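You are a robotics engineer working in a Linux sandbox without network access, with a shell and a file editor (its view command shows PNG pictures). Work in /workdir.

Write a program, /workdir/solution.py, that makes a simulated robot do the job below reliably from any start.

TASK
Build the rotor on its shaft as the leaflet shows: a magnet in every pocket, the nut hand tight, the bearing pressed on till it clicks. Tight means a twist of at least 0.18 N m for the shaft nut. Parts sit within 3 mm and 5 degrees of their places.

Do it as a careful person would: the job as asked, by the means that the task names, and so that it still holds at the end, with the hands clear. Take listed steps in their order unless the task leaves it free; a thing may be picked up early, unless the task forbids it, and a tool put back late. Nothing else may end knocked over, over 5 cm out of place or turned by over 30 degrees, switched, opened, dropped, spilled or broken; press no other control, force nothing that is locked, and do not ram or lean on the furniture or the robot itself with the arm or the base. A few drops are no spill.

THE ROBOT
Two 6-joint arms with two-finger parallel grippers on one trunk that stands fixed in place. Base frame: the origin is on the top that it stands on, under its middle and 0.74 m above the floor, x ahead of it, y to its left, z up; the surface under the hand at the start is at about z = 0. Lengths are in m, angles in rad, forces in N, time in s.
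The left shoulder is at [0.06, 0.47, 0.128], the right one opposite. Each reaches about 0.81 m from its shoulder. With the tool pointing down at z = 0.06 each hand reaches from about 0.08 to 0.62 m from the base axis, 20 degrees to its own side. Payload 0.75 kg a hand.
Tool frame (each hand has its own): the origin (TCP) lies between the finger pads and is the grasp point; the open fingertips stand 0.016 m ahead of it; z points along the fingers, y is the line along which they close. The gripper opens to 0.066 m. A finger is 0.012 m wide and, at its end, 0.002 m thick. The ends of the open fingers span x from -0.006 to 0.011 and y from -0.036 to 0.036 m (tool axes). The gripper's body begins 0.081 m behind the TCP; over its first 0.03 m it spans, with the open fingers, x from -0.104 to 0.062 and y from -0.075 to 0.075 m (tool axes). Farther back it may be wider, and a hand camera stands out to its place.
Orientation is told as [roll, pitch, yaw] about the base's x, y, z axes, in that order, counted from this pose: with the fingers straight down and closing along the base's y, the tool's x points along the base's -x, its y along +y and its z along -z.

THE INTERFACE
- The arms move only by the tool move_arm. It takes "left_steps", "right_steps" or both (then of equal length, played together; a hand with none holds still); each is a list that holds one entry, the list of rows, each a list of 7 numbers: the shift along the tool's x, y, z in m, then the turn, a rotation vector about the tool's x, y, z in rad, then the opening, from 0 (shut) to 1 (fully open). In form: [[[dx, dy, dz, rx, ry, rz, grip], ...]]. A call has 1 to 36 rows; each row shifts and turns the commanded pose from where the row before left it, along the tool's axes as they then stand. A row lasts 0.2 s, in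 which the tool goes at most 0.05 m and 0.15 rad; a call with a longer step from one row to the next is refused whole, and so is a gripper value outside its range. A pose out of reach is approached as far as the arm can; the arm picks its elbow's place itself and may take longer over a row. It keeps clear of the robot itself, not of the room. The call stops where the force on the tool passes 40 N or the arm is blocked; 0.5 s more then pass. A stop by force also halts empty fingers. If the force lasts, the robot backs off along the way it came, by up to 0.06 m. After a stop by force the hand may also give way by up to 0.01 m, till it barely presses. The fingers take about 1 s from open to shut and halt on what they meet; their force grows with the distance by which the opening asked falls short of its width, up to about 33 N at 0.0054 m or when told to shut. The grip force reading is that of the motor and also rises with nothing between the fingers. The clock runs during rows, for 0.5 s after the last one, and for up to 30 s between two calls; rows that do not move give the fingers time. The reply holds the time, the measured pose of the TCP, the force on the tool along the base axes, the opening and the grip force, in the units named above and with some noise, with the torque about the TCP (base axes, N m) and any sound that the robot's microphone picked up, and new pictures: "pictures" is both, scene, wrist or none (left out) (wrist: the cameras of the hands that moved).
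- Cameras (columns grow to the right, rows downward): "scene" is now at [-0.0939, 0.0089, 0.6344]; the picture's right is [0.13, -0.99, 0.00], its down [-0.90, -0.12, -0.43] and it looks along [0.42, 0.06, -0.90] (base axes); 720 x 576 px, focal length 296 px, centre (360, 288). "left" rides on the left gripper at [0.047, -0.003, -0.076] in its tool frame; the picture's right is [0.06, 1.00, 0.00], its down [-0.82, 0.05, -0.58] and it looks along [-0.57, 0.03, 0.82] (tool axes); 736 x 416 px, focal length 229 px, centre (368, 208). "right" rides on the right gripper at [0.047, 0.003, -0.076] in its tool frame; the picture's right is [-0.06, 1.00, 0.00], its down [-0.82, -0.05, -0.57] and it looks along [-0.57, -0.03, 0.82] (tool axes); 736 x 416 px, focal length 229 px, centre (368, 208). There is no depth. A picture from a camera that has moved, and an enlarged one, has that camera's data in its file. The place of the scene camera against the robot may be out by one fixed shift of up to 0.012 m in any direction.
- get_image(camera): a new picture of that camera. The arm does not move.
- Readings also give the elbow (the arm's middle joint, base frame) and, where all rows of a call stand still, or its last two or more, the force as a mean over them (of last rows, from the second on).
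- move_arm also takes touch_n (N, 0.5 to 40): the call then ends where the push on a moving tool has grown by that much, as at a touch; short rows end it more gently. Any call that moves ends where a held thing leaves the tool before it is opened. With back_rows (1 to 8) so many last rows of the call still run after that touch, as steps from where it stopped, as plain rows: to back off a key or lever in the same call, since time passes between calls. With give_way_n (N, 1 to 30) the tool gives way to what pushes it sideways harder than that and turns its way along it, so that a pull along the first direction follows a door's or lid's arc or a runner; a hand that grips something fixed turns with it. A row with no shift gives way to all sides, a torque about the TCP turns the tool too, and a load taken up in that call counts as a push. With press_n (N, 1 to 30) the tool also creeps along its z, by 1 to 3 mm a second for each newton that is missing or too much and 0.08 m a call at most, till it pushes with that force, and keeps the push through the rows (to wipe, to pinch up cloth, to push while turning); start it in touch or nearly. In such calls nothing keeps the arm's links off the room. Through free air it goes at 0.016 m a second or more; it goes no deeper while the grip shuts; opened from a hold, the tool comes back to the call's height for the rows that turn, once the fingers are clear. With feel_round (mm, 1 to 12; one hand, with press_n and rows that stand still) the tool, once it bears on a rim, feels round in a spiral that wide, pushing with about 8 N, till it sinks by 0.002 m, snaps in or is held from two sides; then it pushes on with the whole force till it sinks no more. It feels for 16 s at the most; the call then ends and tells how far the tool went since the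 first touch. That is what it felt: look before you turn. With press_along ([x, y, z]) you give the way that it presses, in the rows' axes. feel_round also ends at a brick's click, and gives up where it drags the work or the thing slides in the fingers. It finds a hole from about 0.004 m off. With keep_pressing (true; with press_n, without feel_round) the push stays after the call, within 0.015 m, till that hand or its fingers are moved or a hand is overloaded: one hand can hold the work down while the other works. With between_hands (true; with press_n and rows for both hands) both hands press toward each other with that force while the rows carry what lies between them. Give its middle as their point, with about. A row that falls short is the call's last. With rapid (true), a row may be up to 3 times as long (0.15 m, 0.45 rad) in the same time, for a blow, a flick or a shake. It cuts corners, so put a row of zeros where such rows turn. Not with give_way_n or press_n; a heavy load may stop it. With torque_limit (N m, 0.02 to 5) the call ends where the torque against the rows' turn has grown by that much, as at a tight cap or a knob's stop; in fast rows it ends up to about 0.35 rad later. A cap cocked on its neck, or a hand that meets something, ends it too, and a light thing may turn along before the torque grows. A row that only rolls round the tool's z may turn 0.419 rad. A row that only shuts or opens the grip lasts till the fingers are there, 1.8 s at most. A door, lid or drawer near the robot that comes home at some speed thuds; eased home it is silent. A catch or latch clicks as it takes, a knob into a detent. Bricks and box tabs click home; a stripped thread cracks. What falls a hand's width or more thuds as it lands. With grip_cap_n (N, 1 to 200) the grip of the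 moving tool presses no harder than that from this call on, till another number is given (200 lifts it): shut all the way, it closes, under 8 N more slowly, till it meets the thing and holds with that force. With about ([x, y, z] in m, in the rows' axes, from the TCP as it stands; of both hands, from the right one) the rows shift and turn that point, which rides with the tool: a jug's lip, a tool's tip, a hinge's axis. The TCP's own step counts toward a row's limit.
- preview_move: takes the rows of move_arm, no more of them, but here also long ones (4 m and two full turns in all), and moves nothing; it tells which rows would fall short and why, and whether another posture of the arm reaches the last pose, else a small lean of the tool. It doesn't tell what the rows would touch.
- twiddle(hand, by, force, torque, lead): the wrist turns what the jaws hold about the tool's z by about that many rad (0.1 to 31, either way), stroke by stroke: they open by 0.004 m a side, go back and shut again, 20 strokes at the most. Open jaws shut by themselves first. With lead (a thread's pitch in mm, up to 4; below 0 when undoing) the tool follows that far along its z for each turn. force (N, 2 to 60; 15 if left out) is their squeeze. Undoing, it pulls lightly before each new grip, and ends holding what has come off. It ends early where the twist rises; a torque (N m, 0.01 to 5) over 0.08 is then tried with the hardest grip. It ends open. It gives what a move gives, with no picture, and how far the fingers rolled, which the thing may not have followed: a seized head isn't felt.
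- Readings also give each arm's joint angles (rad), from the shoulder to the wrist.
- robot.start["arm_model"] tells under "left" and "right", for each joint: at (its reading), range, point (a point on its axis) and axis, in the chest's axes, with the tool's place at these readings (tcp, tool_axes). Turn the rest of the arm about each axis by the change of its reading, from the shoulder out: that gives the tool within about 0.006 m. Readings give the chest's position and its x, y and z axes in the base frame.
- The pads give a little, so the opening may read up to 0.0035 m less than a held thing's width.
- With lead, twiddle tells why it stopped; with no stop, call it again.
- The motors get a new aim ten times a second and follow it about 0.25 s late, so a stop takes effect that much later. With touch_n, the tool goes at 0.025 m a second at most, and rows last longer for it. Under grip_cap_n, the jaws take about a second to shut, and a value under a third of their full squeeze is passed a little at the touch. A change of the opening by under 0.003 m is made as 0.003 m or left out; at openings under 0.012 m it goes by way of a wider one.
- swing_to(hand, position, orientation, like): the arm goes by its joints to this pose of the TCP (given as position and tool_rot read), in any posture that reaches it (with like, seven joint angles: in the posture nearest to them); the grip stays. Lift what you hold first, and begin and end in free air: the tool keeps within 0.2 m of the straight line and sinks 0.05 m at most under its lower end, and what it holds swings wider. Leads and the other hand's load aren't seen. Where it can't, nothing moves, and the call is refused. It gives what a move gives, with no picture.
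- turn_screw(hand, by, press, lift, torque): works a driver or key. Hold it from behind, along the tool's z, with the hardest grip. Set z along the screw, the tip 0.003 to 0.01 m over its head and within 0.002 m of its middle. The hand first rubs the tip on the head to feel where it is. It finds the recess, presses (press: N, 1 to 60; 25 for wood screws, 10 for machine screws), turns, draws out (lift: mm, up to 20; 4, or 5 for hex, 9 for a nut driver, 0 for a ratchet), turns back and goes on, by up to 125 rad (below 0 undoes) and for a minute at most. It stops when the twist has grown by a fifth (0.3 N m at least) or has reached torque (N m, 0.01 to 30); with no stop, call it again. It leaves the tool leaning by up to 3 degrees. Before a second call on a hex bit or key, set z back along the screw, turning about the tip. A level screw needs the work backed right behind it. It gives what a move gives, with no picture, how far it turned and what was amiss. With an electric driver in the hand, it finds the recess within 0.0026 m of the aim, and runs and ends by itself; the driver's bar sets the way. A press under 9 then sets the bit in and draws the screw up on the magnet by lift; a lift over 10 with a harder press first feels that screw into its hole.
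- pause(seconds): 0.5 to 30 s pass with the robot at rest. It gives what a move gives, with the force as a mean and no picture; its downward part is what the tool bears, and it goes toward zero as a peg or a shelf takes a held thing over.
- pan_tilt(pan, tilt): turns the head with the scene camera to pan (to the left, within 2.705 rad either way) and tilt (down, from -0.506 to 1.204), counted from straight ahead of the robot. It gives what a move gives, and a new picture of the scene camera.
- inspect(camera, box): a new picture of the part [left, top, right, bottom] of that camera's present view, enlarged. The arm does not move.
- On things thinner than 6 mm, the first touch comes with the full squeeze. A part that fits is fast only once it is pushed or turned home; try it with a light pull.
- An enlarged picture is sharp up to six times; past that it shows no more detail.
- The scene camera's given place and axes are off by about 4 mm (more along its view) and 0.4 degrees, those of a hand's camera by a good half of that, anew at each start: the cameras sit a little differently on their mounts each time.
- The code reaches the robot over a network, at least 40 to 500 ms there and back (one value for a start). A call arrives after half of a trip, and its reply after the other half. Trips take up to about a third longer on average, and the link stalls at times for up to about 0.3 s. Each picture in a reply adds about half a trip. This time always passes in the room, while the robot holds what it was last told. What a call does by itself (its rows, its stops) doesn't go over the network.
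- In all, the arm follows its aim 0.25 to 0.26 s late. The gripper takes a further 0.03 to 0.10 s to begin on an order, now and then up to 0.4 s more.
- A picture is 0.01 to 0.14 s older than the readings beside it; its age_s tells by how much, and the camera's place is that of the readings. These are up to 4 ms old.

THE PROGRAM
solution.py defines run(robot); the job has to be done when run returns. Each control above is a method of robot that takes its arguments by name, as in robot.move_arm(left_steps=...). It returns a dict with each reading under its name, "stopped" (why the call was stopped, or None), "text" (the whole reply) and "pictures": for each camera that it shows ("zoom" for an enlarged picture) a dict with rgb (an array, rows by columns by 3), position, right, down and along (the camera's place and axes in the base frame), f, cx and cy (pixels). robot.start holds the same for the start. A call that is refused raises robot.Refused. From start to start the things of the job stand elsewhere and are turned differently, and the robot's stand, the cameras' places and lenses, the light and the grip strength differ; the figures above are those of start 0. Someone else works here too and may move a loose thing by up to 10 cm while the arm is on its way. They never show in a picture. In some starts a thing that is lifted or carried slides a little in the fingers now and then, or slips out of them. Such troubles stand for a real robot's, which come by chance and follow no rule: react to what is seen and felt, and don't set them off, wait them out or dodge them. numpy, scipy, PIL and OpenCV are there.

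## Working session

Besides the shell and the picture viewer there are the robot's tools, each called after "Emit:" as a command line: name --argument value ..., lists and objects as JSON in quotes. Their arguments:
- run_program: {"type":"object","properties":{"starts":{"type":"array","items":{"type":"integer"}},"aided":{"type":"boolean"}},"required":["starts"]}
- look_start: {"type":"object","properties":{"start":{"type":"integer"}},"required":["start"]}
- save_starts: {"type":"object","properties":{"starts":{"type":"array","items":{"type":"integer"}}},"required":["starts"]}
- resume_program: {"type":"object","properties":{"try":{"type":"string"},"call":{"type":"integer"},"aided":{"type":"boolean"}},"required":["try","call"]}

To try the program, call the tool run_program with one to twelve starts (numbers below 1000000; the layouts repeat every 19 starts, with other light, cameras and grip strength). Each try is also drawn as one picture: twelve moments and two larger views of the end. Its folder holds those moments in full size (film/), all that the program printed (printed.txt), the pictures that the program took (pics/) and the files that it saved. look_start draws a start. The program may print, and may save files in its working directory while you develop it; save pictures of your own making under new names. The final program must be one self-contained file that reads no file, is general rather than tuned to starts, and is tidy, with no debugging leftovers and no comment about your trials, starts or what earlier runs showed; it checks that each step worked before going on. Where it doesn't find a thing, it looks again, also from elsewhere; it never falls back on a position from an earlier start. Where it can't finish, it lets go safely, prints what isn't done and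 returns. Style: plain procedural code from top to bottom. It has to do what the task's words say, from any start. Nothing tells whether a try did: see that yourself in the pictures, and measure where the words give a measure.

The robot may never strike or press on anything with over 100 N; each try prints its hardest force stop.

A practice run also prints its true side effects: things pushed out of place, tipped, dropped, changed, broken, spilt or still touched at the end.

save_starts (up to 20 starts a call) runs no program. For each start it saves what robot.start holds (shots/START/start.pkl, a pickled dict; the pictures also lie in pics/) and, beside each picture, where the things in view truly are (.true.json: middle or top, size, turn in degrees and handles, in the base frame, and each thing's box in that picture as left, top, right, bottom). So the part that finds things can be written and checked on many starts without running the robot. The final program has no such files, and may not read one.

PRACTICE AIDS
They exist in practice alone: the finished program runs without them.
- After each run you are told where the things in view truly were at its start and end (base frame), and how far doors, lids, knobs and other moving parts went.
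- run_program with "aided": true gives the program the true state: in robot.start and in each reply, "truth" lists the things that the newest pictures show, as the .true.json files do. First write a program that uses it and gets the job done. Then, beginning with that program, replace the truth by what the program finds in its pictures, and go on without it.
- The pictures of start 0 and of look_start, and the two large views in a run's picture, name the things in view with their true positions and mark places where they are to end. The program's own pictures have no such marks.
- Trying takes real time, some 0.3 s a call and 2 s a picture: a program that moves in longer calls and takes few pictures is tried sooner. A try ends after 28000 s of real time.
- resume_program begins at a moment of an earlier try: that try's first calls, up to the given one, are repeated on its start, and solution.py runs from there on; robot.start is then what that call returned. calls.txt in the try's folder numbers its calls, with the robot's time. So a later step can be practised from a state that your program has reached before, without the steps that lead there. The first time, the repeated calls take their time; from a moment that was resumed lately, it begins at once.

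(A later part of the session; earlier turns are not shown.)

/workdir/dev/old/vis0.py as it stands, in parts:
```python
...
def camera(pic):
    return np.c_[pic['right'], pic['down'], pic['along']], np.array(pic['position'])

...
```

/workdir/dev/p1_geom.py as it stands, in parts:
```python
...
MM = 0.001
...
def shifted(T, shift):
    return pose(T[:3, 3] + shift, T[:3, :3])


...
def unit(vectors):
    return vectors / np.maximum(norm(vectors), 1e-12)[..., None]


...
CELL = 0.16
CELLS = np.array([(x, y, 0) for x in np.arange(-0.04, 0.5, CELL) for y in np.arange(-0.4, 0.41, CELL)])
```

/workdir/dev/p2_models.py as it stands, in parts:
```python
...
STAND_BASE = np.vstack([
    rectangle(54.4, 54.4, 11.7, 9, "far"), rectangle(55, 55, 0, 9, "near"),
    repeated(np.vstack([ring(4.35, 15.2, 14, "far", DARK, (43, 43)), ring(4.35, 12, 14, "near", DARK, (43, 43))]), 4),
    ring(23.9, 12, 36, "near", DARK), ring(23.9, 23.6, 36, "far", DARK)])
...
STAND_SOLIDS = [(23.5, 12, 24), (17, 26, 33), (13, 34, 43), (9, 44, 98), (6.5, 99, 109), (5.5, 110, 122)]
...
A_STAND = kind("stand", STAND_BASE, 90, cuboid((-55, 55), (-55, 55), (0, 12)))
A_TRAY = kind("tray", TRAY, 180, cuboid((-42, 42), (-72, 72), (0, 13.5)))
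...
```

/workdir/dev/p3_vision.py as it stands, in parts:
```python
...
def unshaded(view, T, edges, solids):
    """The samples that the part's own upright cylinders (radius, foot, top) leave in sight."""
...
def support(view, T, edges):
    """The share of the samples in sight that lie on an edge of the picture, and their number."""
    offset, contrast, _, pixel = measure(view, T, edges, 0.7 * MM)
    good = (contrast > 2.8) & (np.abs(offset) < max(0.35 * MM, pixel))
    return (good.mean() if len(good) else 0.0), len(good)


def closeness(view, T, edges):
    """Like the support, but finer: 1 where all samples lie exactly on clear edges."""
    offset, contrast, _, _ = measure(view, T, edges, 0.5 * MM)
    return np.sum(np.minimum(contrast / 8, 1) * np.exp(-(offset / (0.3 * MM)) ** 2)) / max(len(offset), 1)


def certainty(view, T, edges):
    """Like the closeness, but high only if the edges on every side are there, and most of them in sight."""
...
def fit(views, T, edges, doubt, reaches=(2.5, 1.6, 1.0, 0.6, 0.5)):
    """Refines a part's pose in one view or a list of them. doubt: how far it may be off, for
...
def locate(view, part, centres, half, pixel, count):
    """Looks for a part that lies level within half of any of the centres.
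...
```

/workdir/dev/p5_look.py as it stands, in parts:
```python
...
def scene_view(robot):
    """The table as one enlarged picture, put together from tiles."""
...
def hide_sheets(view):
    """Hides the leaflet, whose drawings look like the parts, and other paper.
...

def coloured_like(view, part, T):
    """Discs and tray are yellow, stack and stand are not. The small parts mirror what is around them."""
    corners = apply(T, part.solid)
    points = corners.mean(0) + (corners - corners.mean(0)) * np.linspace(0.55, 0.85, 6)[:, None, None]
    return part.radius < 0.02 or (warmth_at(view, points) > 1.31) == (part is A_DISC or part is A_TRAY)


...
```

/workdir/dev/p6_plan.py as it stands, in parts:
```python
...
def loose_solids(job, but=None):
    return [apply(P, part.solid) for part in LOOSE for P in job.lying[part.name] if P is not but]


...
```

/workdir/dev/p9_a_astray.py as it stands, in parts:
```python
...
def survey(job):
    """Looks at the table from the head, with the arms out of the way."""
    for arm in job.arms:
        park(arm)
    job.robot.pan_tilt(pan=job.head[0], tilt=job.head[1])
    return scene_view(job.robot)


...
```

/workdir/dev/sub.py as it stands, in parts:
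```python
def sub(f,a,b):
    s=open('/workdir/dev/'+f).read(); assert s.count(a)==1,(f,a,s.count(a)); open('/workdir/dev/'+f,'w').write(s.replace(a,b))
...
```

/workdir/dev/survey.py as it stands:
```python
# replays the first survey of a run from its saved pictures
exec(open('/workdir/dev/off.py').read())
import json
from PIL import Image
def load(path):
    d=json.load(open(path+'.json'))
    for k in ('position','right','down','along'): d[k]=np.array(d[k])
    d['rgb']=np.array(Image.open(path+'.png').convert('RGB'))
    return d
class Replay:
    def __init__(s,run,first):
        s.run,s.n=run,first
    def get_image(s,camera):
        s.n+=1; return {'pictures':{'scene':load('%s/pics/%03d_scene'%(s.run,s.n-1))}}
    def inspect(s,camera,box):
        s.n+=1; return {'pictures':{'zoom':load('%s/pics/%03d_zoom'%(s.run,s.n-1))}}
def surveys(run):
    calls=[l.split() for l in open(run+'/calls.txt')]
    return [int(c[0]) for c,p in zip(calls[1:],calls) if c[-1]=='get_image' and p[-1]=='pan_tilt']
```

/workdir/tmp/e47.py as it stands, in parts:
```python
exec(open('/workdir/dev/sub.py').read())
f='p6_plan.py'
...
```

View /tmp/all.png

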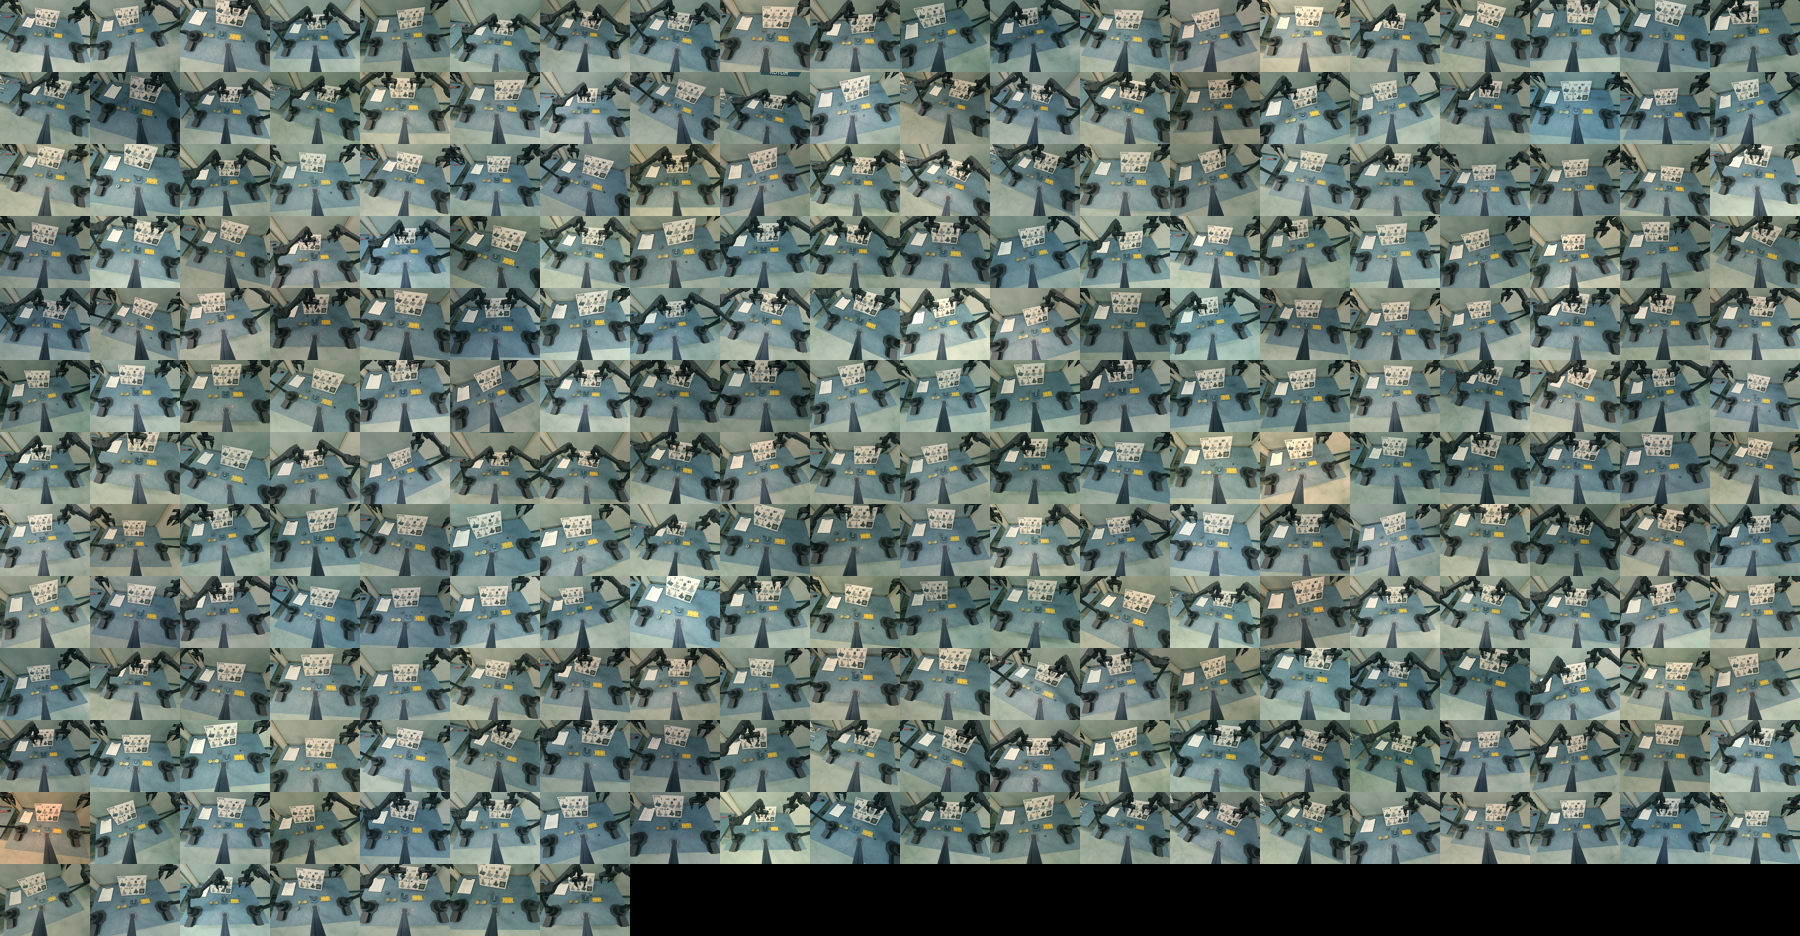

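View /tmp/tray_1096_4.png

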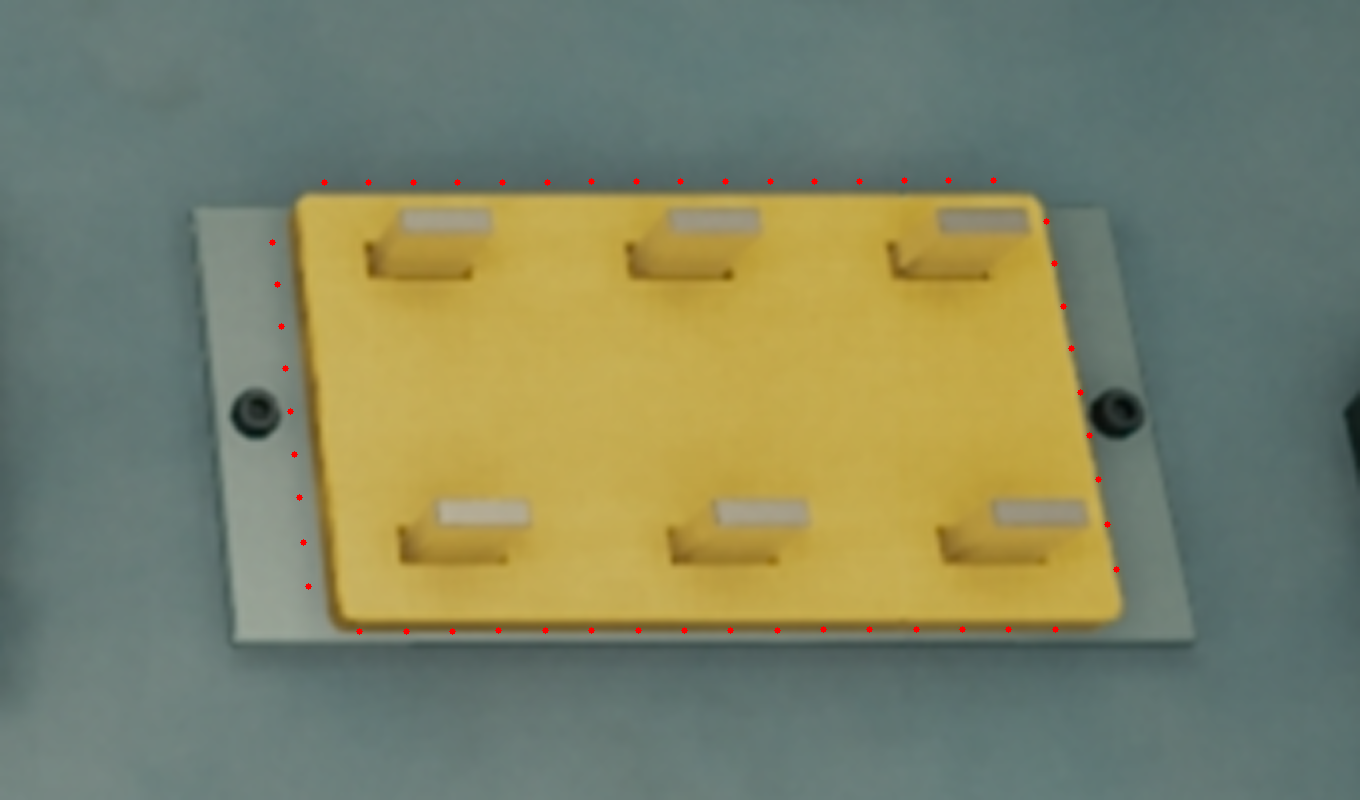

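```bash
cd /workdir && cat dev/p9_a_astray.py; grep -n "locate(\|survey(\|find_in_scene(\|job.view\|first_view" dev/p*.py
```

```text
# ---------------------------------------------------------------- parts that have been moved or dropped


def survey(job):
    """Looks at the table from the head, with the arms out of the way."""
    for arm in job.arms:
        park(arm)
    job.robot.pan_tilt(pan=job.head[0], tilt=job.head[1])
    return scene_view(job.robot)


def new_things(job):
    """The places where the head's view differs from its first one, other than by what the work explains."""
    for solid in job.homes + loose_solids(job) + job.built:
        hide(job.view, solid, 7)
    for sheet in job.sheets:
        hide(job.view, sheet, 16)
    points = grid(0.5, 0.002) + (0.2, 0, 0.006)
    side = int(np.sqrt(len(points)))
    first, now = (sample(view.image, project(view, points.reshape(side, side, 3)))
                  for view in (job.first_view, job.view))
    change = cv2.blur(norm(now - first * np.median(now / (first + 1e-6), (0, 1))).astype(np.float32), (3, 3)).ravel()
    new = (change > 14) & in_sight(job.view, project(job.view, points))
    count, labels = cv2.connectedComponents(cv2.dilate(new.reshape(side, side).astype(np.uint8), np.ones((5, 5))))
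    blobs = [points[new & (labels.ravel() == k)] for k in range(1, count)]
    return [blob.mean(0) * (1, 1, 0) for blob in blobs if len(blob) > 8]


def viewpoints(job, centre, height, least_room):
    """The hand that is best placed to look at the centre, and two poses for it that look from different sides.
    No poses if there is no room for them."""
    solids, options = obstacles(job), []
    for arm, yaw, back in product(job.arms, np.arange(0, 360, 30) * DEG, (0.035, 0.11)):
        T = hand_pose(centre + rz(yaw) @ (-back, 0, height), yaw)
        past_rotor = np.linspace(centre + 0.005 * UP, apply(T, arm.mount[:3, 3]), 30)[5:]
        blocked = min(clearance(solids, past_rotor) - 0.015, 0) * (centre[2] < COLLAR - 0.005)
        T = within_reach(arm, T) if spare_reach(arm, T) > -0.06 else T
        room_left = room(arm, T, FULL_GAP, solids)
        if room_left > least_room:
            options.append((merit(room_left) + 0.3 * blocked - 0.4 * back + 0.002 * (arm is job.last), arm, yaw, T))
    pairs = [(min(a[0], b[0]) + 0.3 * a[0] + 0.02 * (50 * DEG < abs(wrap(a[2] - b[2])) < 130 * DEG), a[1], [a[3], b[3]])
             for a, b in permutations(options, 2) if a[1] is b[1]]
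    return max(pairs, key=lambda pair: pair[0], default=(0, None, []))[1:]


def resting(part, centre, leaning, spin):
    """Poses that differ by a turn about the vertical, in which the part rests on the centre's height
    with its middle over the centre."""
    turns = [0] if leaning == 0 and part.name not in ("magnet", "nut") else range(0, 360, 10)
    axes = rot((0, leaning * DEG, 0)) @ rz(spin * DEG)
    poses = [pose(axes=rz(a * DEG) @ axes) @ pose(-part.height / 2 * UP) for a in turns]
    return [shifted(T, centre - apply(T, part.solid)[:, 2].min() * UP) for T in poses]


def lies_flat(P):
    return np.abs(P[2, :3]).max() > np.cos(5 * DEG)


def guesses(views, part, centre, half, heights):
    """The part's likeliest pose for each of the ways in which it may lean."""
    edges, pixel = thinned(ANY_WAY[part.name], 90), 0.0018 if half < 0.05 else 0.0025
    spins = {"magnet": range(0, 180, 30 if half < 0.05 else 90), "nut": (0, 30)}.get(part.name, (0,))
    return [best_places(views, resting(part, centre, leaning, spin), edges, grid(half, pixel, heights), pixel)[0]
            for leaning, spin in [(0, 0), *product(range(15, 91, 15) if half < 0.05 else (90,), spins)]]


def aligned(view, part, P):
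    """The view, with its camera shifted by the few millimetres that put the part at P."""
    seen = best_places(view, [P], thinned(ANY_WAY[part.name], 90), grid(0.004, 0.001), 0.0012)[0]
    return SimpleNamespace(**dict(vars(view), camera=P @ inv(seen) @ view.camera))


def plainness(view, P):
    """Whether the faces of a magnet at this pose look right: without edges on them, the upper one not yellow."""
    faces = placed(P, MAGNET_FACES)
    upper_face = faces[faces[:, 8] > faces[:, 8].max() - 0.01, :3]
    pixels = project(view, faces[np.sum(faces[:, 6:9] * unit(view.camera[:3, 3] - faces[:, :3]), 1) > 0.25, :3])[None]
    slopes = [norm(sample(view.image, pixels + step) - sample(view.image, pixels - step)) for step in np.eye(2)]
    return np.clip(1.25 - 1.5 * np.mean(np.hypot(*slopes) > 10), 0, 1) * (warmth_at(view, upper_face) < 1.45)


def likeness(view, part, P):
    """How surely the view shows the part at about this pose."""
    edges = ANY_WAY[part.name]
    if apply(inv(P), view.camera[:3, 3])[2] < 0:
        P = overturned(part, P)
    P = fit(view, P, edges, (1.5, 1.5, 1.5, 1, 1, 1.5), (1.5, 1, 0.6, 0.5))
    return certainty(view, P, edges) * (plainness(view, P) if part is A_MAGNET else coloured_like(view, part, P))


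def plausibility(job, part, P):
    """Falls with each grip that has failed at this place, where the shaft would pierce a ring
    other than through its bore, and where a magnet would float or be sunk in anything but a slot."""
    middle = apply(P, part.height / 2 * UP)
    untried = 0.7 ** sum(norm(middle - place) < 0.008 for place, _ in job.failed)
    if part is not A_MAGNET:
        off_axis, level = norm((middle - job.stand[:3, 3])[:2]), abs(P[2, 2])
        return untried * (off_axis > max(0.008, 0.8 * part.radius * level) or off_axis < 0.005 and level > 0.9)
    points = apply(P, MAGNET_FACES[:, :3])
    outside_slots = points[points[:, 2] > A_TRAY.height] if abs(P[2, 2]) > 0.9 else points
    solids = [ConvexHull(solid - 0.05 * UP * (solid[:, 2:] == 0)).equations
              for solid in fixtures(job) + job.built + loose_solids(job)]
    gap = min(points[:, 2].min(), clearance(solids, outside_slots))
    return untried * np.exp(-(max(abs(gap) - 0.0025, 0) / 0.007) ** 2)


def identify(job, part, views, centre, half, heights):
    """A certainty and the pose of the part in these views. It counts in a pose's favour
    if it lies flat, and if the views agree on it as they are."""
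    results = []
    for guess in guesses(views, part, centre, half, heights):
        tilt_doubt = 1 if lies_flat(guess) else 8
        for trust, pair in ((1, views), (0.9, [aligned(view, part, guess) for view in views])):
            P = fit(pair, guess, ANY_WAY[part.name], (3, 3, 3, tilt_doubt, tilt_doubt, 8), (3, 2, 1.5, 1, 0.7))
            shares = [likeness(view, part, P) for view in pair]
            weight = trust * plausibility(job, part, P) * (1 if lies_flat(P) else 0.82)
            results.append((weight * (sum(shares) + min(shares)) / 3, P))
    share, P = max(results, key=lambda entry: entry[0])
    log('look_for', part.name, centre / MM, half, '%.2f' % share, xyh(P), (apply(P, part.height / 2 * UP) / MM).round(), truth_of(part, P))  #D
    return share, P if P[2, 2] >= 0 else overturned(part, P)


def look_for(job, part, centre, half, heights=(0, 0.003, 0.013)):
    """Looks from two sides for the part, however it lies, within half of the centre. Gives a certainty and its pose."""
    height = 0.06 + max(heights) + max(half, part.height)
    arm, poses = viewpoints(job, centre, height, -0.005 if half < 0.05 else 0.02)
    if not poses:
        return 0, pose()
    use(job, arm)
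    arm.opening, views = FULL_GAP, []
    for T in poses:
        if not gets_to(arm, T):
            arm.barred.append(T)
            return look_for(job, part, centre, half, heights)
        command(arm, [])
        views.append(hand_view(arm, centre + (np.median(heights) + 0.013) * UP, half + part.radius + 0.012))
        for solid in loose_solids(job) + job.built * int(centre[2] == 0):
            hide(views[-1], solid, 3)
    return identify(job, part, views, centre, half, heights)


def places_to_look(job, part, near, seat):
    """Where the part may be, the likeliest places first: centre, half width and heights of each."""
    def by_distance(places):
        in_reach = [place for place in places if 0.14 < min(norm(place - arm.points[0]) for arm in job.arms) < 0.66]
        return sorted((place * (1, 1, 0) for place in in_reach), key=lambda place: norm(place - near))

    if part is A_MAGNET:
        on_stand = [(job.stand[:3, 3] + STACK_TOP * UP, 0.025, (-0.008, 0))]
    else:
        on_stand = [(seat[:3, 3], 0.009, np.arange(0, SHAFT_TIP - seat[2, 3], 0.012)),
                    (job.stand[:3, 3] + min(seat[2, 3], NUT_SEAT) * UP, 0.025, (0,))]
    if near[2] > COLLAR and norm(near[:2] - seat[:2, 3]) < 0.05:
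        yield from on_stand
    elif near[2] < 0.05:
        yield near * (1, 1, 0), 0.025
    job.view = survey(job)
    for solid in loose_solids(job) + job.built:
        hide(job.view, solid)
    alike = [] if part is A_MAGNET else locate(job.view, part, CELLS, CELL / 2, 0.002, 3)
    likely = [P[:3, 3] for share, P in alike if share > 0.7 and coloured_like(job.view, part, P)]
    changed = new_things(job)
    log('new things', np.round(np.array(by_distance(changed)) / MM).tolist(), 'near', near / MM, ['%.2f %s' % (s, xyh(P)[:2]) for s, P in alike])  #D
    seen = []
    for places in (likely, changed + [near], [P[:3, 3] for _, P in alike], [home.mean(0) for home in job.homes]):
        for place in by_distance(places)[:7]:
            if all(norm(place - other) > 0.012 for other in seen):
                seen.append(place)
                yield place, 0.025
    yield from on_stand
    for cell in by_distance(CELLS):
        yield cell, CELL / 2


def search(job, part, near, seat):
    """The pose of the part that was last near there. A doubtful sighting counts only
    if it is off the rotor and no better one turns up."""
    best = 0, None
    for looks, place in enumerate(places_to_look(job, part, near, seat)):
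        share, P = look_for(job, part, *place)
        if share > max(best[0], 0.5 * on_rotor(job, P)):
            best = share, P
        if best[0] > max(0.37, 0.54 - 0.012 * looks):
            return best[1]
    raise Trouble("the %s is not to be seen where a hand can get it" % part.name)


def fetch(job, part, P):
    """Grips the part as it lies and puts it on a bare place, upright if it can.
    Gives its pose then, or None if no hand gets hold of it."""
    plan = plan_fetch(job, part, P)
    arm, T, edges, middle = plan.arm, plan.tool, ANY_WAY[part.name], part.height / 2 * UP
    log('fetch', arm.name, '%.3f' % plan.worth, xyh(T), '%.1f' % (plan.gap / MM), plan.sets_up, xyh(pose(axes=plan.turn @ P[:3, :3])))  #D
    job.failed.append((apply(P, middle), T[:3, 1]))
    if plan.worth < -0.015:
        return None
    use(job, arm)
    arm.opening = plan.gap
    arrived = gets_to(arm, shifted(T, -0.055 * T[:3, 2]))
    for back, doubt in ((0.055, 0.012), (0.025, 0.004)):
        if arrived:
            move(arm, shifted(T, -back * T[:3, 2]), 0.01)
            settle(arm, shifted(T, -back * T[:3, 2]), (1.5, 2, 1), 3)
        if not is_at(arm, shifted(T, -back * T[:3, 2]), 0.01):
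            arm.barred.append(T)
            return fetch(job, part, P)
        view = hand_view(arm, apply(P, middle), max(part.radius, part.height / 2) + doubt)
        seen = best_places(view, [P], thinned(edges, 110), grid(doubt, 0.001, (-0.002, 0, 0.002)), 0.001)[0]
        seen = fit(view, seen, edges, (3, 3, 1, 1.5, 1.5, 3), (1.5, 1, 0.6, 0.5))
        log('again', '%.2f' % certainty(view, seen, edges), (difference(seen, P) / U).round(1), truth_of(part, seen))  #D
        if certainty(view, seen, edges) > 0.35:
            shift = apply(seen, middle) - apply(P, middle)
            T, P = shifted(T, shift), shifted(P, shift)
    if touch_down(arm, T, T[:3, 2], 0.008):
        move(arm, shifted(arm.tool, 0.001 * UP), learn=False)
    if arm.tool[2, 3] > T[2, 3] + 0.008:
        arm.barred.append(T)
    set_opening(arm, 0)
    state(arm, 'shut', T)  #D
    held = inv(arm.tool) @ P
    held[1, 3] -= apply(held, middle)[1]
    if arm.gap < 0.002 or not lifts(arm, UP if on_rotor(job, P) else -T[:3, 2]):
        let_go(arm, plan.gap)
        return None
    job.failed.clear()
    return put_down(job, arm, part, held, plan.turn @ P[:3, :3], plan.gap)


def recover(job, part, near, seat):
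    """Finds the part that was last near there, and sees to it that it stands upright and free on the table."""
    for _ in range(12):
        P = seen = search(job, part, near, seat)
        upright = levelled(part, P)
        elsewhere = norm(upright[:3, 3] - near) > 0.025
        cramped = max(rooms(job, arm, part, upright, 0.025).max() for arm in job.arms) < ENOUGH
        try:
            if lean(P) > 3 * DEG or P[2, 3] > 0.007 or cramped or not elsewhere:
                P = fetch(job, part, P)
        except Slipped:
            log('SLIPPED in fetch', xyh(job.last.tool))  #D
            near = job.last.tool[:3, 3]
            let_go(job.last, FULL_GAP if job.last.tool[2, 3] > 0.1 else open_for(part))
            continue
        if P is None:
            near = apply(seen, part.height / 2 * UP)
        elif abs(P[2, 2]) < 0.9:
            near = apply(P, part.height / 2 * UP)
        else:
            job.lying[part.name].append(levelled(part, P))
            return
    raise Trouble("the %s cannot be stood up" % part.name)


def turn_over(job, part):
    """Turns the part that stands on the table onto its edge, and from there onto its other face."""
    P, sided = overturned(part, job.lying[part.name].pop()), SimpleNamespace(**dict(vars(part), sided=True))
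    for _ in range(4):
        try:
            P = fetch(job, sided, P)
        except Slipped:
            log('SLIPPED in turn_over', xyh(job.last.tool))  #D
            let_go(job.last, open_for(part))
            return
        if P is None:
            return
        if P[2, 2] > 0.9:
            job.lying[part.name].append(levelled(part, P))
            return


dev/p3_vision.py:209:def locate(view, part, centres, half, pixel, count):
dev/p5_look.py:47:def find_in_scene(view, part, count=1, rest=0.0):
dev/p5_look.py:50:    found = locate(view, part, CELLS + rest * UP, CELL / 2, pixel, count + 5)
dev/p6_plan.py:157:    patches = sample(job.view.image, project(job.view, spots[:, None] + grid(0.032, 0.004)))
dev/p7_handle.py:19:    share, T = locate(view, part, [P[:3, 3]], half, max(0.001, part.radius / 25), 6)[0]
dev/p9_a_astray.py:4:def survey(job):
dev/p9_a_astray.py:15:        hide(job.view, solid, 7)
dev/p9_a_astray.py:17:        hide(job.view, sheet, 16)
dev/p9_a_astray.py:21:                  for view in (job.first_view, job.view))
dev/p9_a_astray.py:23:    new = (change > 14) & in_sight(job.view, project(job.view, points))
dev/p9_a_astray.py:157:    job.view = survey(job)
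dev/p9_a_astray.py:159:        hide(job.view, solid)
dev/p9_a_astray.py:160:    alike = [] if part is A_MAGNET else locate(job.view, part, CELLS, CELL / 2, 0.002, 3)
dev/p9_a_astray.py:161:    likely = [P[:3, 3] for share, P in alike if share > 0.7 and coloured_like(job.view, part, P)]
dev/p9_z_run.py:14:        job.first_view = job.view = survey(job)
dev/p9_z_run.py:15:        job.sheets = hide_sheets(job.view)
dev/p9_z_run.py:17:            found[part.name] = max(find_in_scene(job.view, part, count, rest), found[part.name], key=len)
```

```bash
cd /workdir && nproc && cat > /tmp/s3.py <<'E'
exec(open('/workdir/dev/survey.py').read())
from multiprocessing import Pool
cv2.setNumThreads(1)
def one(run):
    try:
        n=surveys(run)[0]
        if n>8: return None
        v=scene_view(Replay(run,n)); hide_sheets(v)
    except Exception as e:
        return None
    out={'run':run,'cam':v.camera}
    for part in (A_STAND,A_TRAY):
        c=[(s,T) for s,T in locate(v,part,CELLS,CELL/2,4*MM,8) if coloured_like(v,part,T)]
        s,T=c[0]
        edges=unshaded(v,T,part.outline,STAND_SOLIDS if part is A_STAND else [])
        res=[]
        for dz in (-0.03,-0.015,0,0.015,0.03):
            ray=T[:3,3]-v.camera[:3,3]
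            F=fit(v,shifted(T,ray/ray[2]*(dz-T[2,3])),edges,(30,30,30,0.3,0.3,10),(6,4,3,2,1.5,1,0.6))
            res.append((closeness(v,F,edges),support(v,F,edges)[0],F))
        cl,s2,F=max(res,key=lambda e:e[0])
        out[part.name]=(s,T,s2,F)
    return out
if __name__=='__main__':
    runs={}
    for r in sorted(glob.glob('runs/0[4-9]*_start*')):
        if os.path.exists(r+'/calls.txt'): runs[r.split('start')[1]]=r if surveys(r) and surveys(r)[0]<8 else runs.get(r.split('start')[1])
    runs=[r for r in runs.values() if r]
    print(len(runs))
    with Pool(os.cpu_count()) as p: R=[r for r in p.map(one,runs) if r]
    pickle.dump(R,open('/tmp/s3.pkl','wb')); print(len(R))
E
time python3 /tmp/s3.py
```

```text
2
155
80
real	1m5.926s
user	2m1.344s
sys	0m5.030s
```

```bash
cd /workdir && sed -n 1,135p dev/p7_handle.py; sed -n 140,175p dev/p6_plan.py
```

```text
# ---------------------------------------------------------------- taking and putting down


def see_keyway(view, part, T):
    """The part's pose, turned so that its x points to its keyway."""
    options, scores = turned(T, np.arange(0, 360, part.period or 3)), []
    for P in options:
        offset, contrast, _, _ = measure(view, P, KEYWAYS[part.name], 0.8 * MM)
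        scores.append(np.sum(np.sqrt(contrast) * np.exp(-(offset / (0.5 * MM)) ** 2)))
    log('keyway', np.sort(scores)[::-1][:8] / len(part.detail))  #D
    edges, starts = np.vstack([part.outline, part.detail]), turned(options[np.argmax(scores)], (0, -3, 3))
    fits = [fit(view, P, edges, (1, 1, 1, 0.3, 0.3, 5), (0.8, 0.6, 0.5, 0.4)) for P in starts]
    return max(fits, key=lambda P: closeness(view, P, edges))


def see_lying(arm, part, P, half):
    """The pose of the part that lies upright, if the hand's camera finds it within half of P."""
    view = hand_view(arm, P[:3, 3] + part.height / 2 * UP, max(part.radius, part.height / 2) + half)
    share, T = locate(view, part, [P[:3, 3]], half, max(0.001, part.radius / 25), 6)[0]
    log('lying', part.name, '%.2f' % share, xyh(T), truth_of(part, T))  #D
    if share < 0.6:
        return None
    if part.name in KEYWAYS:
        return see_keyway(view, part, T)
    return min(turned(T, np.arange(0, 360, part.period or 10)), key=lambda Q: abs(wrap(heading(Q) - heading(P))))


def holds(arm, part):
    return abs(arm.gap + 0.0008 - part.width) < 0.003


def see_held(arm, part, held, just_taken=False):
    """The part's pose in the tool's frame. Just taken, it is at the height at which it lay; later it may have slid."""
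    if not holds(arm, part):
        raise Slipped
    view = hand_view(arm, apply(arm.tool @ held, (0, 0, part.height / 2)), max(part.radius, part.height / 2) + 0.01)
    view.camera, view.hidden[:] = arm.mount, 0
    edges = part.outline if just_taken else np.vstack([part.outline, part.detail])
    slides = np.arange(-3, max(10, (part.height - part.tips) / MM), 1.5)
    if just_taken:
        doubt, changes = (2, 0.5, 0.5, 0.4, 0.4, 3), [(x, 0) for x in (0, 0.7, -0.7, 1.5, -1.5)]
    else:
        doubt, changes = (0.4, 0.5, 1.5, 0.5, 0.5, 1.5), [(0, z) for z in slides]
    results = []
    for x, z in changes:
        T = fit(view, shifted(held, (x * MM, 0, z * MM)), edges, doubt, (1, 0.6, 0.5, 0.4))
        results.append((closeness(view, T, edges) - 0.02 * abs(x) - 0.01 * min(abs(z), 8), T))
    if not just_taken and max(share for share, _ in results) < 0.55:
        shifts = cuboid(np.arange(-13, 14), [0], slides)
        T = closest_fit(view, turned(held, range(-15, 16, 3)), edges, shifts, (1, 0.5, 1.5, 1, 3, 3))
        results.append((closeness(view, T, edges) - 0.15, T))
    share, T = max(results, key=lambda entry: entry[0])
    log('held', part.name, '%.2f %.2f' % (share, support(view, T, edges)[0]), (difference(T, held) / U).round(1), 'in hand', T[:3, 3] / MM, 'at', xyh(arm.tool @ T), truth_of(part, arm.tool @ T))  #D
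    return T if share > 0.3 else held


def use(job, arm):
    job.last = arm
    for other in job.arms:
        if other is not arm:
            park(other)


def forget(job, part, P):
    job.lying[part.name] = [Q for Q in job.lying[part.name] if Q is not P]


def let_go(arm, gap):
    """Opens to the gap and takes the hand up. Fingers that have shut on nothing
    rise before they open, as they may be in the bore of what they have lost."""
    relax(arm)
    if arm.gap < 0.002:
        with suppress(Slipped):
            move(arm, shifted(arm.tool, 0.015 * UP), 0.005, learn=False)
    set_opening(arm, gap)
    move(arm, within_reach(arm, at_height(arm.tool, max(0.15, arm.tool[2, 3]))), 0.01)


def lifts(arm, way):
    """Takes up what has just been gripped, along the way, unless a light pull shows that it is fast."""
    start = arm.tool
    for rise in (0.005, 0.009):
        move(arm, shifted(start, rise * way), learn=False, rest=3)
        state(arm, 'lift', shifted(start, rise * way))  #D
        if force_on(arm)[2] < -10 and arm.tool[2, 3] < start[2, 3] + rise * way[2] / 2:
            return False
    move(arm, shifted(start, 0.025 * way), 0.006, rest=1)
    return True


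def go_over(job, arm, part, P, seat):
    """Takes the open hand over the part. Tells whether the arm gets there."""
    grasp = grasp_pose(part, P, best_turn(job, arm, part, P, seat)[0])
    over = at_height(grasp, max(0.075, P[2, 3] + part.height + 0.035))
    arm.opening = open_for(part)
    if gets_to(arm, over):
        return True
    arm.barred.append(grasp)
    return False


def take(job, arm, part, P, seat):
    """Picks up the upright part under the hand, that was seen at P. Gives its pose in the tool's frame, or None."""
    hover = arm.tool[2, 3]
    forget(job, part, P)
    P = see_lying(arm, part, P, 0.008 if part is A_MAGNET else 0.02)
    if P is None:
        return None
    turn = best_turn(job, arm, part, P, seat)[0]
    above = shifted(grasp_pose(part, P, turn), (part.height - part.tips + 0.005) * UP)
    if abs(roll(arm, above) - arm.joints[5]) > 25 * DEG:
        if not gets_to(arm, at_height(above, hover)):
            arm.barred.append(grasp_pose(part, P, turn))
            return None
    else:
        move(arm, at_height(above, hover), rest=0, learn=False)
    move(arm, above, 0.01)
    settle(arm, above, (1, 2, 1), 4)
    P = see_lying(arm, part, P, 0.005)
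    if P is None:
        return None
    grasp = grasp_pose(part, P, turn)
    if not glide(arm, grasp, 0.8):
        return None
    state(arm, 'settled', grasp)  #D
    set_opening(arm, 0)
    state(arm, 'shut', grasp)  #D
    if not holds(arm, part):
        return None
    held = inv(arm.tool) @ P
    held[1, 3] = 0
    held = see_held(arm, part, held, just_taken=True)
    move(arm, shifted(grasp, 0.025 * UP), 0.006, rest=1)
    return held

    return P @ pose(part.height * UP, rot((np.pi, 0, 0)))


def room_to_go_on(job, part, P):
    """The room that either hand has to take the part at P or, if it isn't upright,
    the room that one of them has to spare in setting it up."""
    if abs(P[2, 2]) < 0.9:
        plan = plan_fetch(job, part, P)
        return plan.room - 2 * ENOUGH if plan.sets_up else -2 * ENOUGH
    return min(rooms(job, arm, part, levelled(part, P), 0.025).max() for arm in job.arms)


def free_spots(job, near):
    """Bare places on the table. Those come first that are near, open, and in reach of both hands."""
    solids = obstacles(job)
    spots = np.array([spot for spot in grid(0.36, 0.024) + (0.2, 0, 0) if 0 < spot[0] < 0.42])
    gaps = np.array([clearance(solids, spot[None] + 0.002 * UP) for spot in spots])
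    patches = sample(job.view.image, project(job.view, spots[:, None] + grid(0.032, 0.004)))
    bare = (gaps > 0.04) & (np.ptp(patches, axis=1).max(1) < 0.3 * patches.mean((1, 2)))
    reach = np.array([min(spare_reach(arm, hand_pose(spot + 0.07 * UP, 0)) for arm in job.arms) for spot in spots])
    costs = norm(spots - near * (1, 1, 0)) - 3 * np.minimum(reach, 0.025) - 3 * np.minimum(gaps, 0.07)
    return spots[bare][np.argsort(costs[bare])]


def plan_put(job, arm, part, held, axes, gap):
    """The tool's pose to put the held part down at a free spot, with these axes but for a turn about
    the vertical: where there is room, and if possible also for the next grip."""
    solids, middle, fallbacks = obstacles(job), part.height / 2 * UP, []
    for spot in free_spots(job, arm.tool[:3, 3])[:100]:
        options = []
        for angle in np.arange(0, 360, 30) * DEG:
            P = pose(spot - rz(angle) @ axes @ middle, rz(angle) @ axes)
            T = shifted(P, -apply(P, part.solid)[:, 2].min() * UP) @ inv(held)
            options.append((merit(room(arm, T, gap, solids)) - 0.001 * abs(roll(arm, T)), T))
        for worth, T in sorted(options, key=lambda option: -option[0])[:4]:
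            if worth > 0:
```

```bash
cd /workdir && cat > /tmp/s4.py <<'E'
exec(open('/workdir/dev/off.py').read())
R=pickle.load(open('/tmp/s3.pkl','rb'))
rows=[]
for r in R:
    s,T,s2,F=r['stand']; t,U_,t2,G=r['tray']
    true=np.round(T[:3,3]/0.05)*0.05*(1,1,0); tt=true+(0,-0.19,0)
    rows.append(np.r_[s,s2,t,t2,(T[:3,3]-true)/MM,(F[:3,3]-true)/MM,(U_[:3,3]-tt)/MM,(G[:3,3]-tt)/MM])
rows=np.array(rows)
o=np.argsort(rows[:,9])
for i in list(o[:12])+list(o[-8:]): print(R[i]['run'][5:],rows[i].round(2))
print(rows.mean(0)); print(rows.std(0)); print(np.corrcoef(rows[:,9],rows[:,15]), np.std(rows[:,9]-rows[:,15]))
print(np.polyfit(rows[:,9],rows[:,7],1),np.polyfit(rows[:,9],rows[:,8],1))
print(R[0]['cam'])
E
python3 /tmp/s4.py; cat runs/077_start150/calls.txt | head -14; ls runs/077_start150/pics | head -20
```

```text
078_start1096 [  0.83   0.87   0.5    1.     8.04   7.15  -6.86  10.17   6.7  -13.09   7.93  12.51  -1.25  12.13   4.76 -17.51]
078_start1099 [  0.91   0.94   0.5    1.     5.95  -8.93  -6.     7.88  -9.03 -11.09   5.13  -4.83  -0.64   9.9  -11.1  -15.77]
078_start1095 [  0.89   0.93   0.76   1.    -8.5   -0.9   -5.29  -7.42  -0.93  -9.03  -9.03   0.42  -4.58  -7.26  -2.1  -11.28]
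042_start1008 [  0.88   0.87   0.6    0.88   4.55   9.32  -3.79   6.61   9.38  -7.5    4.01   9.97  -1.46   8.53   8.15 -10.96]
040_start109 [  0.85   0.85   0.6    1.     5.56  -2.27  -3.91   7.17  -2.6   -7.35   6.22  -1.59  -1.92  11.98  -4.94 -14.92]
045_start1017 [  0.95   0.94   0.78   1.     5.32   7.63  -4.81   6.23   7.52  -7.18   5.48   7.36  -4.96   7.68   5.65 -10.89]
066_start1055 [  0.9    0.9    0.76   1.    12.63  -5.86  -4.01  13.76  -6.03  -6.83  12.74  -4.96  -4.25  15.09  -8.03 -10.52]
040_start113 [  0.92   0.92   0.8    1.    -8.74  -9.25  -4.21  -7.79  -9.34  -6.76  -9.56  -9.17  -4.78  -7.72 -11.09 -10.45]
053_start1027 [ 0.89  0.86  0.5   0.88 10.82  3.92 -3.61 12.58  3.83 -6.73 10.82  4.63 -3.25 13.88  2.35 -9.49]
041_start107 [ 0.87  0.89  1.    1.    5.22  1.5  -4.3   5.97  1.47 -6.58  6.14  1.27 -2.61  6.65  0.74 -4.38]
071_start1074 [  0.91   0.92   0.8    1.    12.71  -1.04  -4.2   13.65  -1.19  -6.51  11.73  -1.04  -2.94  15.39  -3.41 -12.19]
042_start1004 [ 0.98  0.98  1.    1.   -3.16  6.96 -3.84 -2.59  6.98 -5.37 -0.93  6.52 -4.62 -0.05  5.91 -6.9 ]
052_start123 [ 0.83  0.89  1.    1.    5.86  0.55  4.1   4.75  0.85  7.28  6.96 -1.94  1.46  6.66 -1.62  2.18]
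069_start143 [  0.9    0.91   1.     1.     5.46 -10.14   4.7    4.48  -9.88   7.34   7.22 -13.06   2.55   6.35 -12.02   5.03]
042_start1011 [  0.93   0.92   1.     1.   -15.03   2.29   4.23 -16.15   2.55   7.51 -11.92  -0.38   0.85 -12.16  -0.16   1.52]
042_start1002 [ 0.93  0.92  0.92  0.98  6.77 10.29  5.36  5.55 10.5   7.98  8.29  7.94  2.37  7.88  8.3   3.35]
077_start153 [ 0.82  0.82  0.88  0.88  9.82  0.75  5.15  8.23  0.79  8.06 11.78 -1.31  3.43 10.02 -0.31  6.66]
065_start1036 [  0.86   0.89   1.     1.    -5.11 -14.55   4.57  -6.43 -14.15   8.37  -3.38 -18.08   1.98  -4.22 -17.06   4.36]
042_start1006 [  0.91   0.94   1.     1.    -0.91 -10.61   5.97  -1.75 -10.57   8.39   0.14 -13.05   4.02  -0.84 -12.17   6.66]
070_start1068 [  0.68   0.97   0.72   1.    -7.14  -5.3    5.26 -11.54  -3.57  18.79  -5.59 -11.36   3.24  -8.78  -6.66  12.09]
[ 0.9   0.91  0.93  0.97  1.17 -1.58 -0.12  1.23 -1.55 -0.21  2.35 -2.65 -1.45  3.   -3.24 -3.25]
[0.05 0.04 0.12 0.05 7.13 7.52 2.91 7.35 7.5  5.1  7.08 7.87 2.32 7.38 7.6  5.2 ]
[[1.   0.95]
 [0.95 1.  ]] 1.6849349027221483
[-0.38  1.15] [-0.16 -1.59]
[[ 0.   -0.91  0.41 -0.09]
 [-1.   -0.    0.    0.  ]
 [-0.   -0.41 -0.91  0.63]
 [ 0.    0.    0.    1.  ]]
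1 3.2 s move_arm
2 5.9 s move_arm
3 7.0 s pan_tilt
4 7.2 s get_image
5 7.3 s inspect
6 7.5 s inspect
7 7.7 s inspect
8 7.8 s inspect
9 8.0 s inspect
10 8.2 s inspect
11 15.2 s get_image
12 18.7 s move_arm
13 18.8 s inspect
14 22.2 s move_arm
000_left.json
000_left.png
000_right.json
000_right.png
000_scene.json
000_scene.png
004_scene.json
004_scene.png
005_scene.json
005_scene.png
006_zoom.json
006_zoom.png
007_zoom.json
007_zoom.png
008_zoom.json
008_zoom.png
009_zoom.json
009_zoom.png
010_zoom.json
010_zoom.png
```

```bash
cd /workdir && python3 - <<'E'
exec(open('/workdir/dev/sub.py').read())
sub('p5_look.py','''def coloured_like(view, part, T):''','''def camera_error(view):
    """The shift along its line of sight that puts the head's camera right, judged by the stand's size in its view."""
    results = []
    for _, T in locate(view, A_STAND, CELLS, CELL / 2, 4 * MM, 3):
        edges, ray = unshaded(view, T, STAND_BASE, STAND_SOLIDS), unit(T[:3, 3] - view.camera[:3, 3])
        for farther in (-0.025, 0, 0.025):
            guess = fit(view, shifted(T, farther * ray), edges, (30, 30, 30, 0.3, 0.3, 10), (6, 4, 3, 2, 1.5, 1, 0.6))
            results.append((certainty(view, guess, edges), guess[2, 3]))
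    share, height = max(results)
    log('camera error', share, height / MM)  #D
    return -height * view.camera[:3, 2] / view.camera[2, 2] * (share > 0.3)


def coloured_like(view, part, T):''')
sub('p9_z_run.py','''        job.first_view = job.view = survey(job)
        job.sheets = hide_sheets(job.view)
''','''        job.first_view = job.view = survey(job)
        job.sheets = hide_sheets(job.view)
        job.camera_error = camera_error(job.view)
        job.view.camera = shifted(job.view.camera, job.camera_error)
''')
sub('p9_a_astray.py','''    job.view = survey(job)
    for solid in loose_solids(job) + job.built:''','''    job.view = survey(job)
    job.view.camera = shifted(job.view.camera, job.camera_error)
    for solid in loose_solids(job) + job.built:''')
E
cat dev/sub.py; grep -n "sheets" dev/p*.py
cat > dev/survey.py <<'E'
# replays the surveys of a run from its saved pictures
exec(open('/workdir/dev/off.py').read())
import json
from PIL import Image
def load(path):
    d=json.load(open(path+'.json'))
    for k in ('position','right','down','along'): d[k]=np.array(d[k])
    d['rgb']=np.array(Image.open(path+'.png').convert('RGB'))
    return d
def pics(run):
    return sorted((f[:-4] for f in glob.glob(run+'/pics/*.png') if not f.split('/')[-1].startswith('000')),key=lambda f:(int(f.split('/')[-1].split('_')[0]),f))
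class Replay:
    def __init__(s,run,first,off=np.zeros(3)):
        s.files,s.n,s.off=pics(run),first,off
    def next(s,kind):
        f=s.files[s.n]; s.n+=1; assert f.endswith(kind),f
        d=load(f); d['position']=d['position']+s.off
        return {'pictures':{kind:d}}
    def get_image(s,camera): return s.next('scene')
    def inspect(s,camera,box): return s.next('zoom')
def surveys(run):
    F=pics(run)
    return [i for i in range(1,len(F)-1) if F[i-1].endswith('scene') and F[i].endswith('scene') and F[i+1].endswith('zoom')]
E
ls shots | head -30; cat shots/0/pics/000_scene.true.json | head -40
```

```text
def sub(f,a,b):
    s=open('/workdir/dev/'+f).read(); assert s.count(a)==1,(f,a,s.count(a)); open('/workdir/dev/'+f,'w').write(s.replace(a,b))
def cut(f,start,end,new):
    s=open('/workdir/dev/'+f).read(); assert s.count(start)==1,(f,start,s.count(start)); i=s.index(start); j=s.index(end,i+1) if end else len(s)
    open('/workdir/dev/'+f,'w').write(s[:i]+new+s[j:])
dev/p5_look.py:23:def hide_sheets(view):
dev/p5_look.py:34:    sheets = [points[labels.ravel() == k] for k in range(1, count) if stats[k, cv2.CC_STAT_AREA] > 500]
dev/p5_look.py:35:    for sheet in sheets:
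dev/p5_look.py:37:    return sheets
dev/p6_plan.py:35:    """The robot's pole and shoulders, shifted as the calibration has it, the fixtures, and the sheets."""
dev/p6_plan.py:38:    sheets = [np.vstack([sheet, sheet + (0.07, 0, 0.27)]) for sheet in job.sheets]
dev/p6_plan.py:39:    return [POLE + shift, *bases, *fixtures(job), *sheets]
dev/p9_a_astray.py:16:    for sheet in job.sheets:
dev/p9_z_run.py:15:        job.sheets = hide_sheets(job.view)
0
1
10
11
12
13
14
15
16
17
18
2
3
4
5
6
7
8
9
{"time_s": 0.0, "things": [{"name": "lamination stack", "centre": [0.351, 0.041, 0.016], "size": [0.054, 0.054, 0.032], "yaw": 68.0, "tilt": 0, "foot_top_z": [0.0, 0.032], "box": [362, 223, 384, 248]}, {"name": "brass end disc", "centre": [0.215, 0.142, 0.017], "size": [0.054, 0.054, 0.006], "yaw": -120.0, "tilt": 0, "foot_top_z": [0.014, 0.02], "box": [311, 267, 334, 289]}, {"name": "brass end disc", "centre": [0.215, 0.238, 0.017], "size": [0.054, 0.054, 0.006], "yaw": -40.0, "tilt": 0, "foot_top_z": [0.014, 0.02], "box": [270, 262, 294, 283]}, {"name": "magnet blank", "centre": [0.222, -0.14, 0.02], "size": [0.017, 0.005, 0.032], "yaw": -90.0, "tilt": 0, "foot_top_z": [0.004, 0.036], "box": [440, 285, 450, 293]}, {"name": "magnet blank", "centre": [0.222, -0.19, 0.02], "size": [0.017, 0.005, 0.032], "yaw": -90.0, "tilt": 0, "foot_top_z": [0.004, 0.036], "box": [462, 288, 473, 295]}, {"name": "magnet blank", "centre": [0.222, -0.24, 0.02], "size": [0.017, 0.005, 0.032], "yaw": -90.0, "tilt": 0, "foot_top_z": [0.004, 0.036], "box": [484, 291, 496, 298]}, {"name": "magnet blank", "centre": [0.278, -0.14, 0.02], "size": [0.017, 0.005, 0.032], "yaw": -90.0, "tilt": 0, "foot_top_z": [0.004, 0.036], "box": [440, 264, 450, 272]}, {"name": "magnet blank", "centre": [0.278, -0.19, 0.02],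 "size": [0.017, 0.005, 0.032], "yaw": -90.0, "tilt": 0, "foot_top_z": [0.004, 0.036], "box": [461, 267, 472, 274]}, {"name": "magnet blank", "centre": [0.278, -0.24, 0.02], "size": [0.017, 0.005, 0.032], "yaw": -90.0, "tilt": 0, "foot_top_z": [0.004, 0.036], "box": [483, 269, 494, 277]}, {"name": "shaft nut", "centre": [0.348, -0.096, 0.005], "size": [0.028, 0.024, 0.009], "yaw": 174.0, "tilt": 0, "foot_top_z": [0.0, 0.009], "box": [421, 240, 431, 250]}, {"name": "rotor bearing", "centre": [0.109, -0.245, 0.005], "size": [0.032, 0.032, 0.01], "yaw": -10.0, "tilt": 0, "foot_top_z": [0.0, 0.01], "box": [483, 338, 500, 354]}, {"name": "clipboard", "centre": [0.515, 0.46, 0.009], "size": [0.228, 0.32, 0.018], "yaw": -95.0, "tilt": 0, "foot_top_z": [0.0, 0.018], "box": [172, 132, 284, 226]}, {"name": "rotor leaflet", "centre": [0.521, 0.073, 0.133], "size": [0.42, 0.193, 0.265], "yaw": -95.0, "tilt": 0, "foot_top_z": [0.0, 0.265], "box": [281, 62, 479, 228]}]}
```

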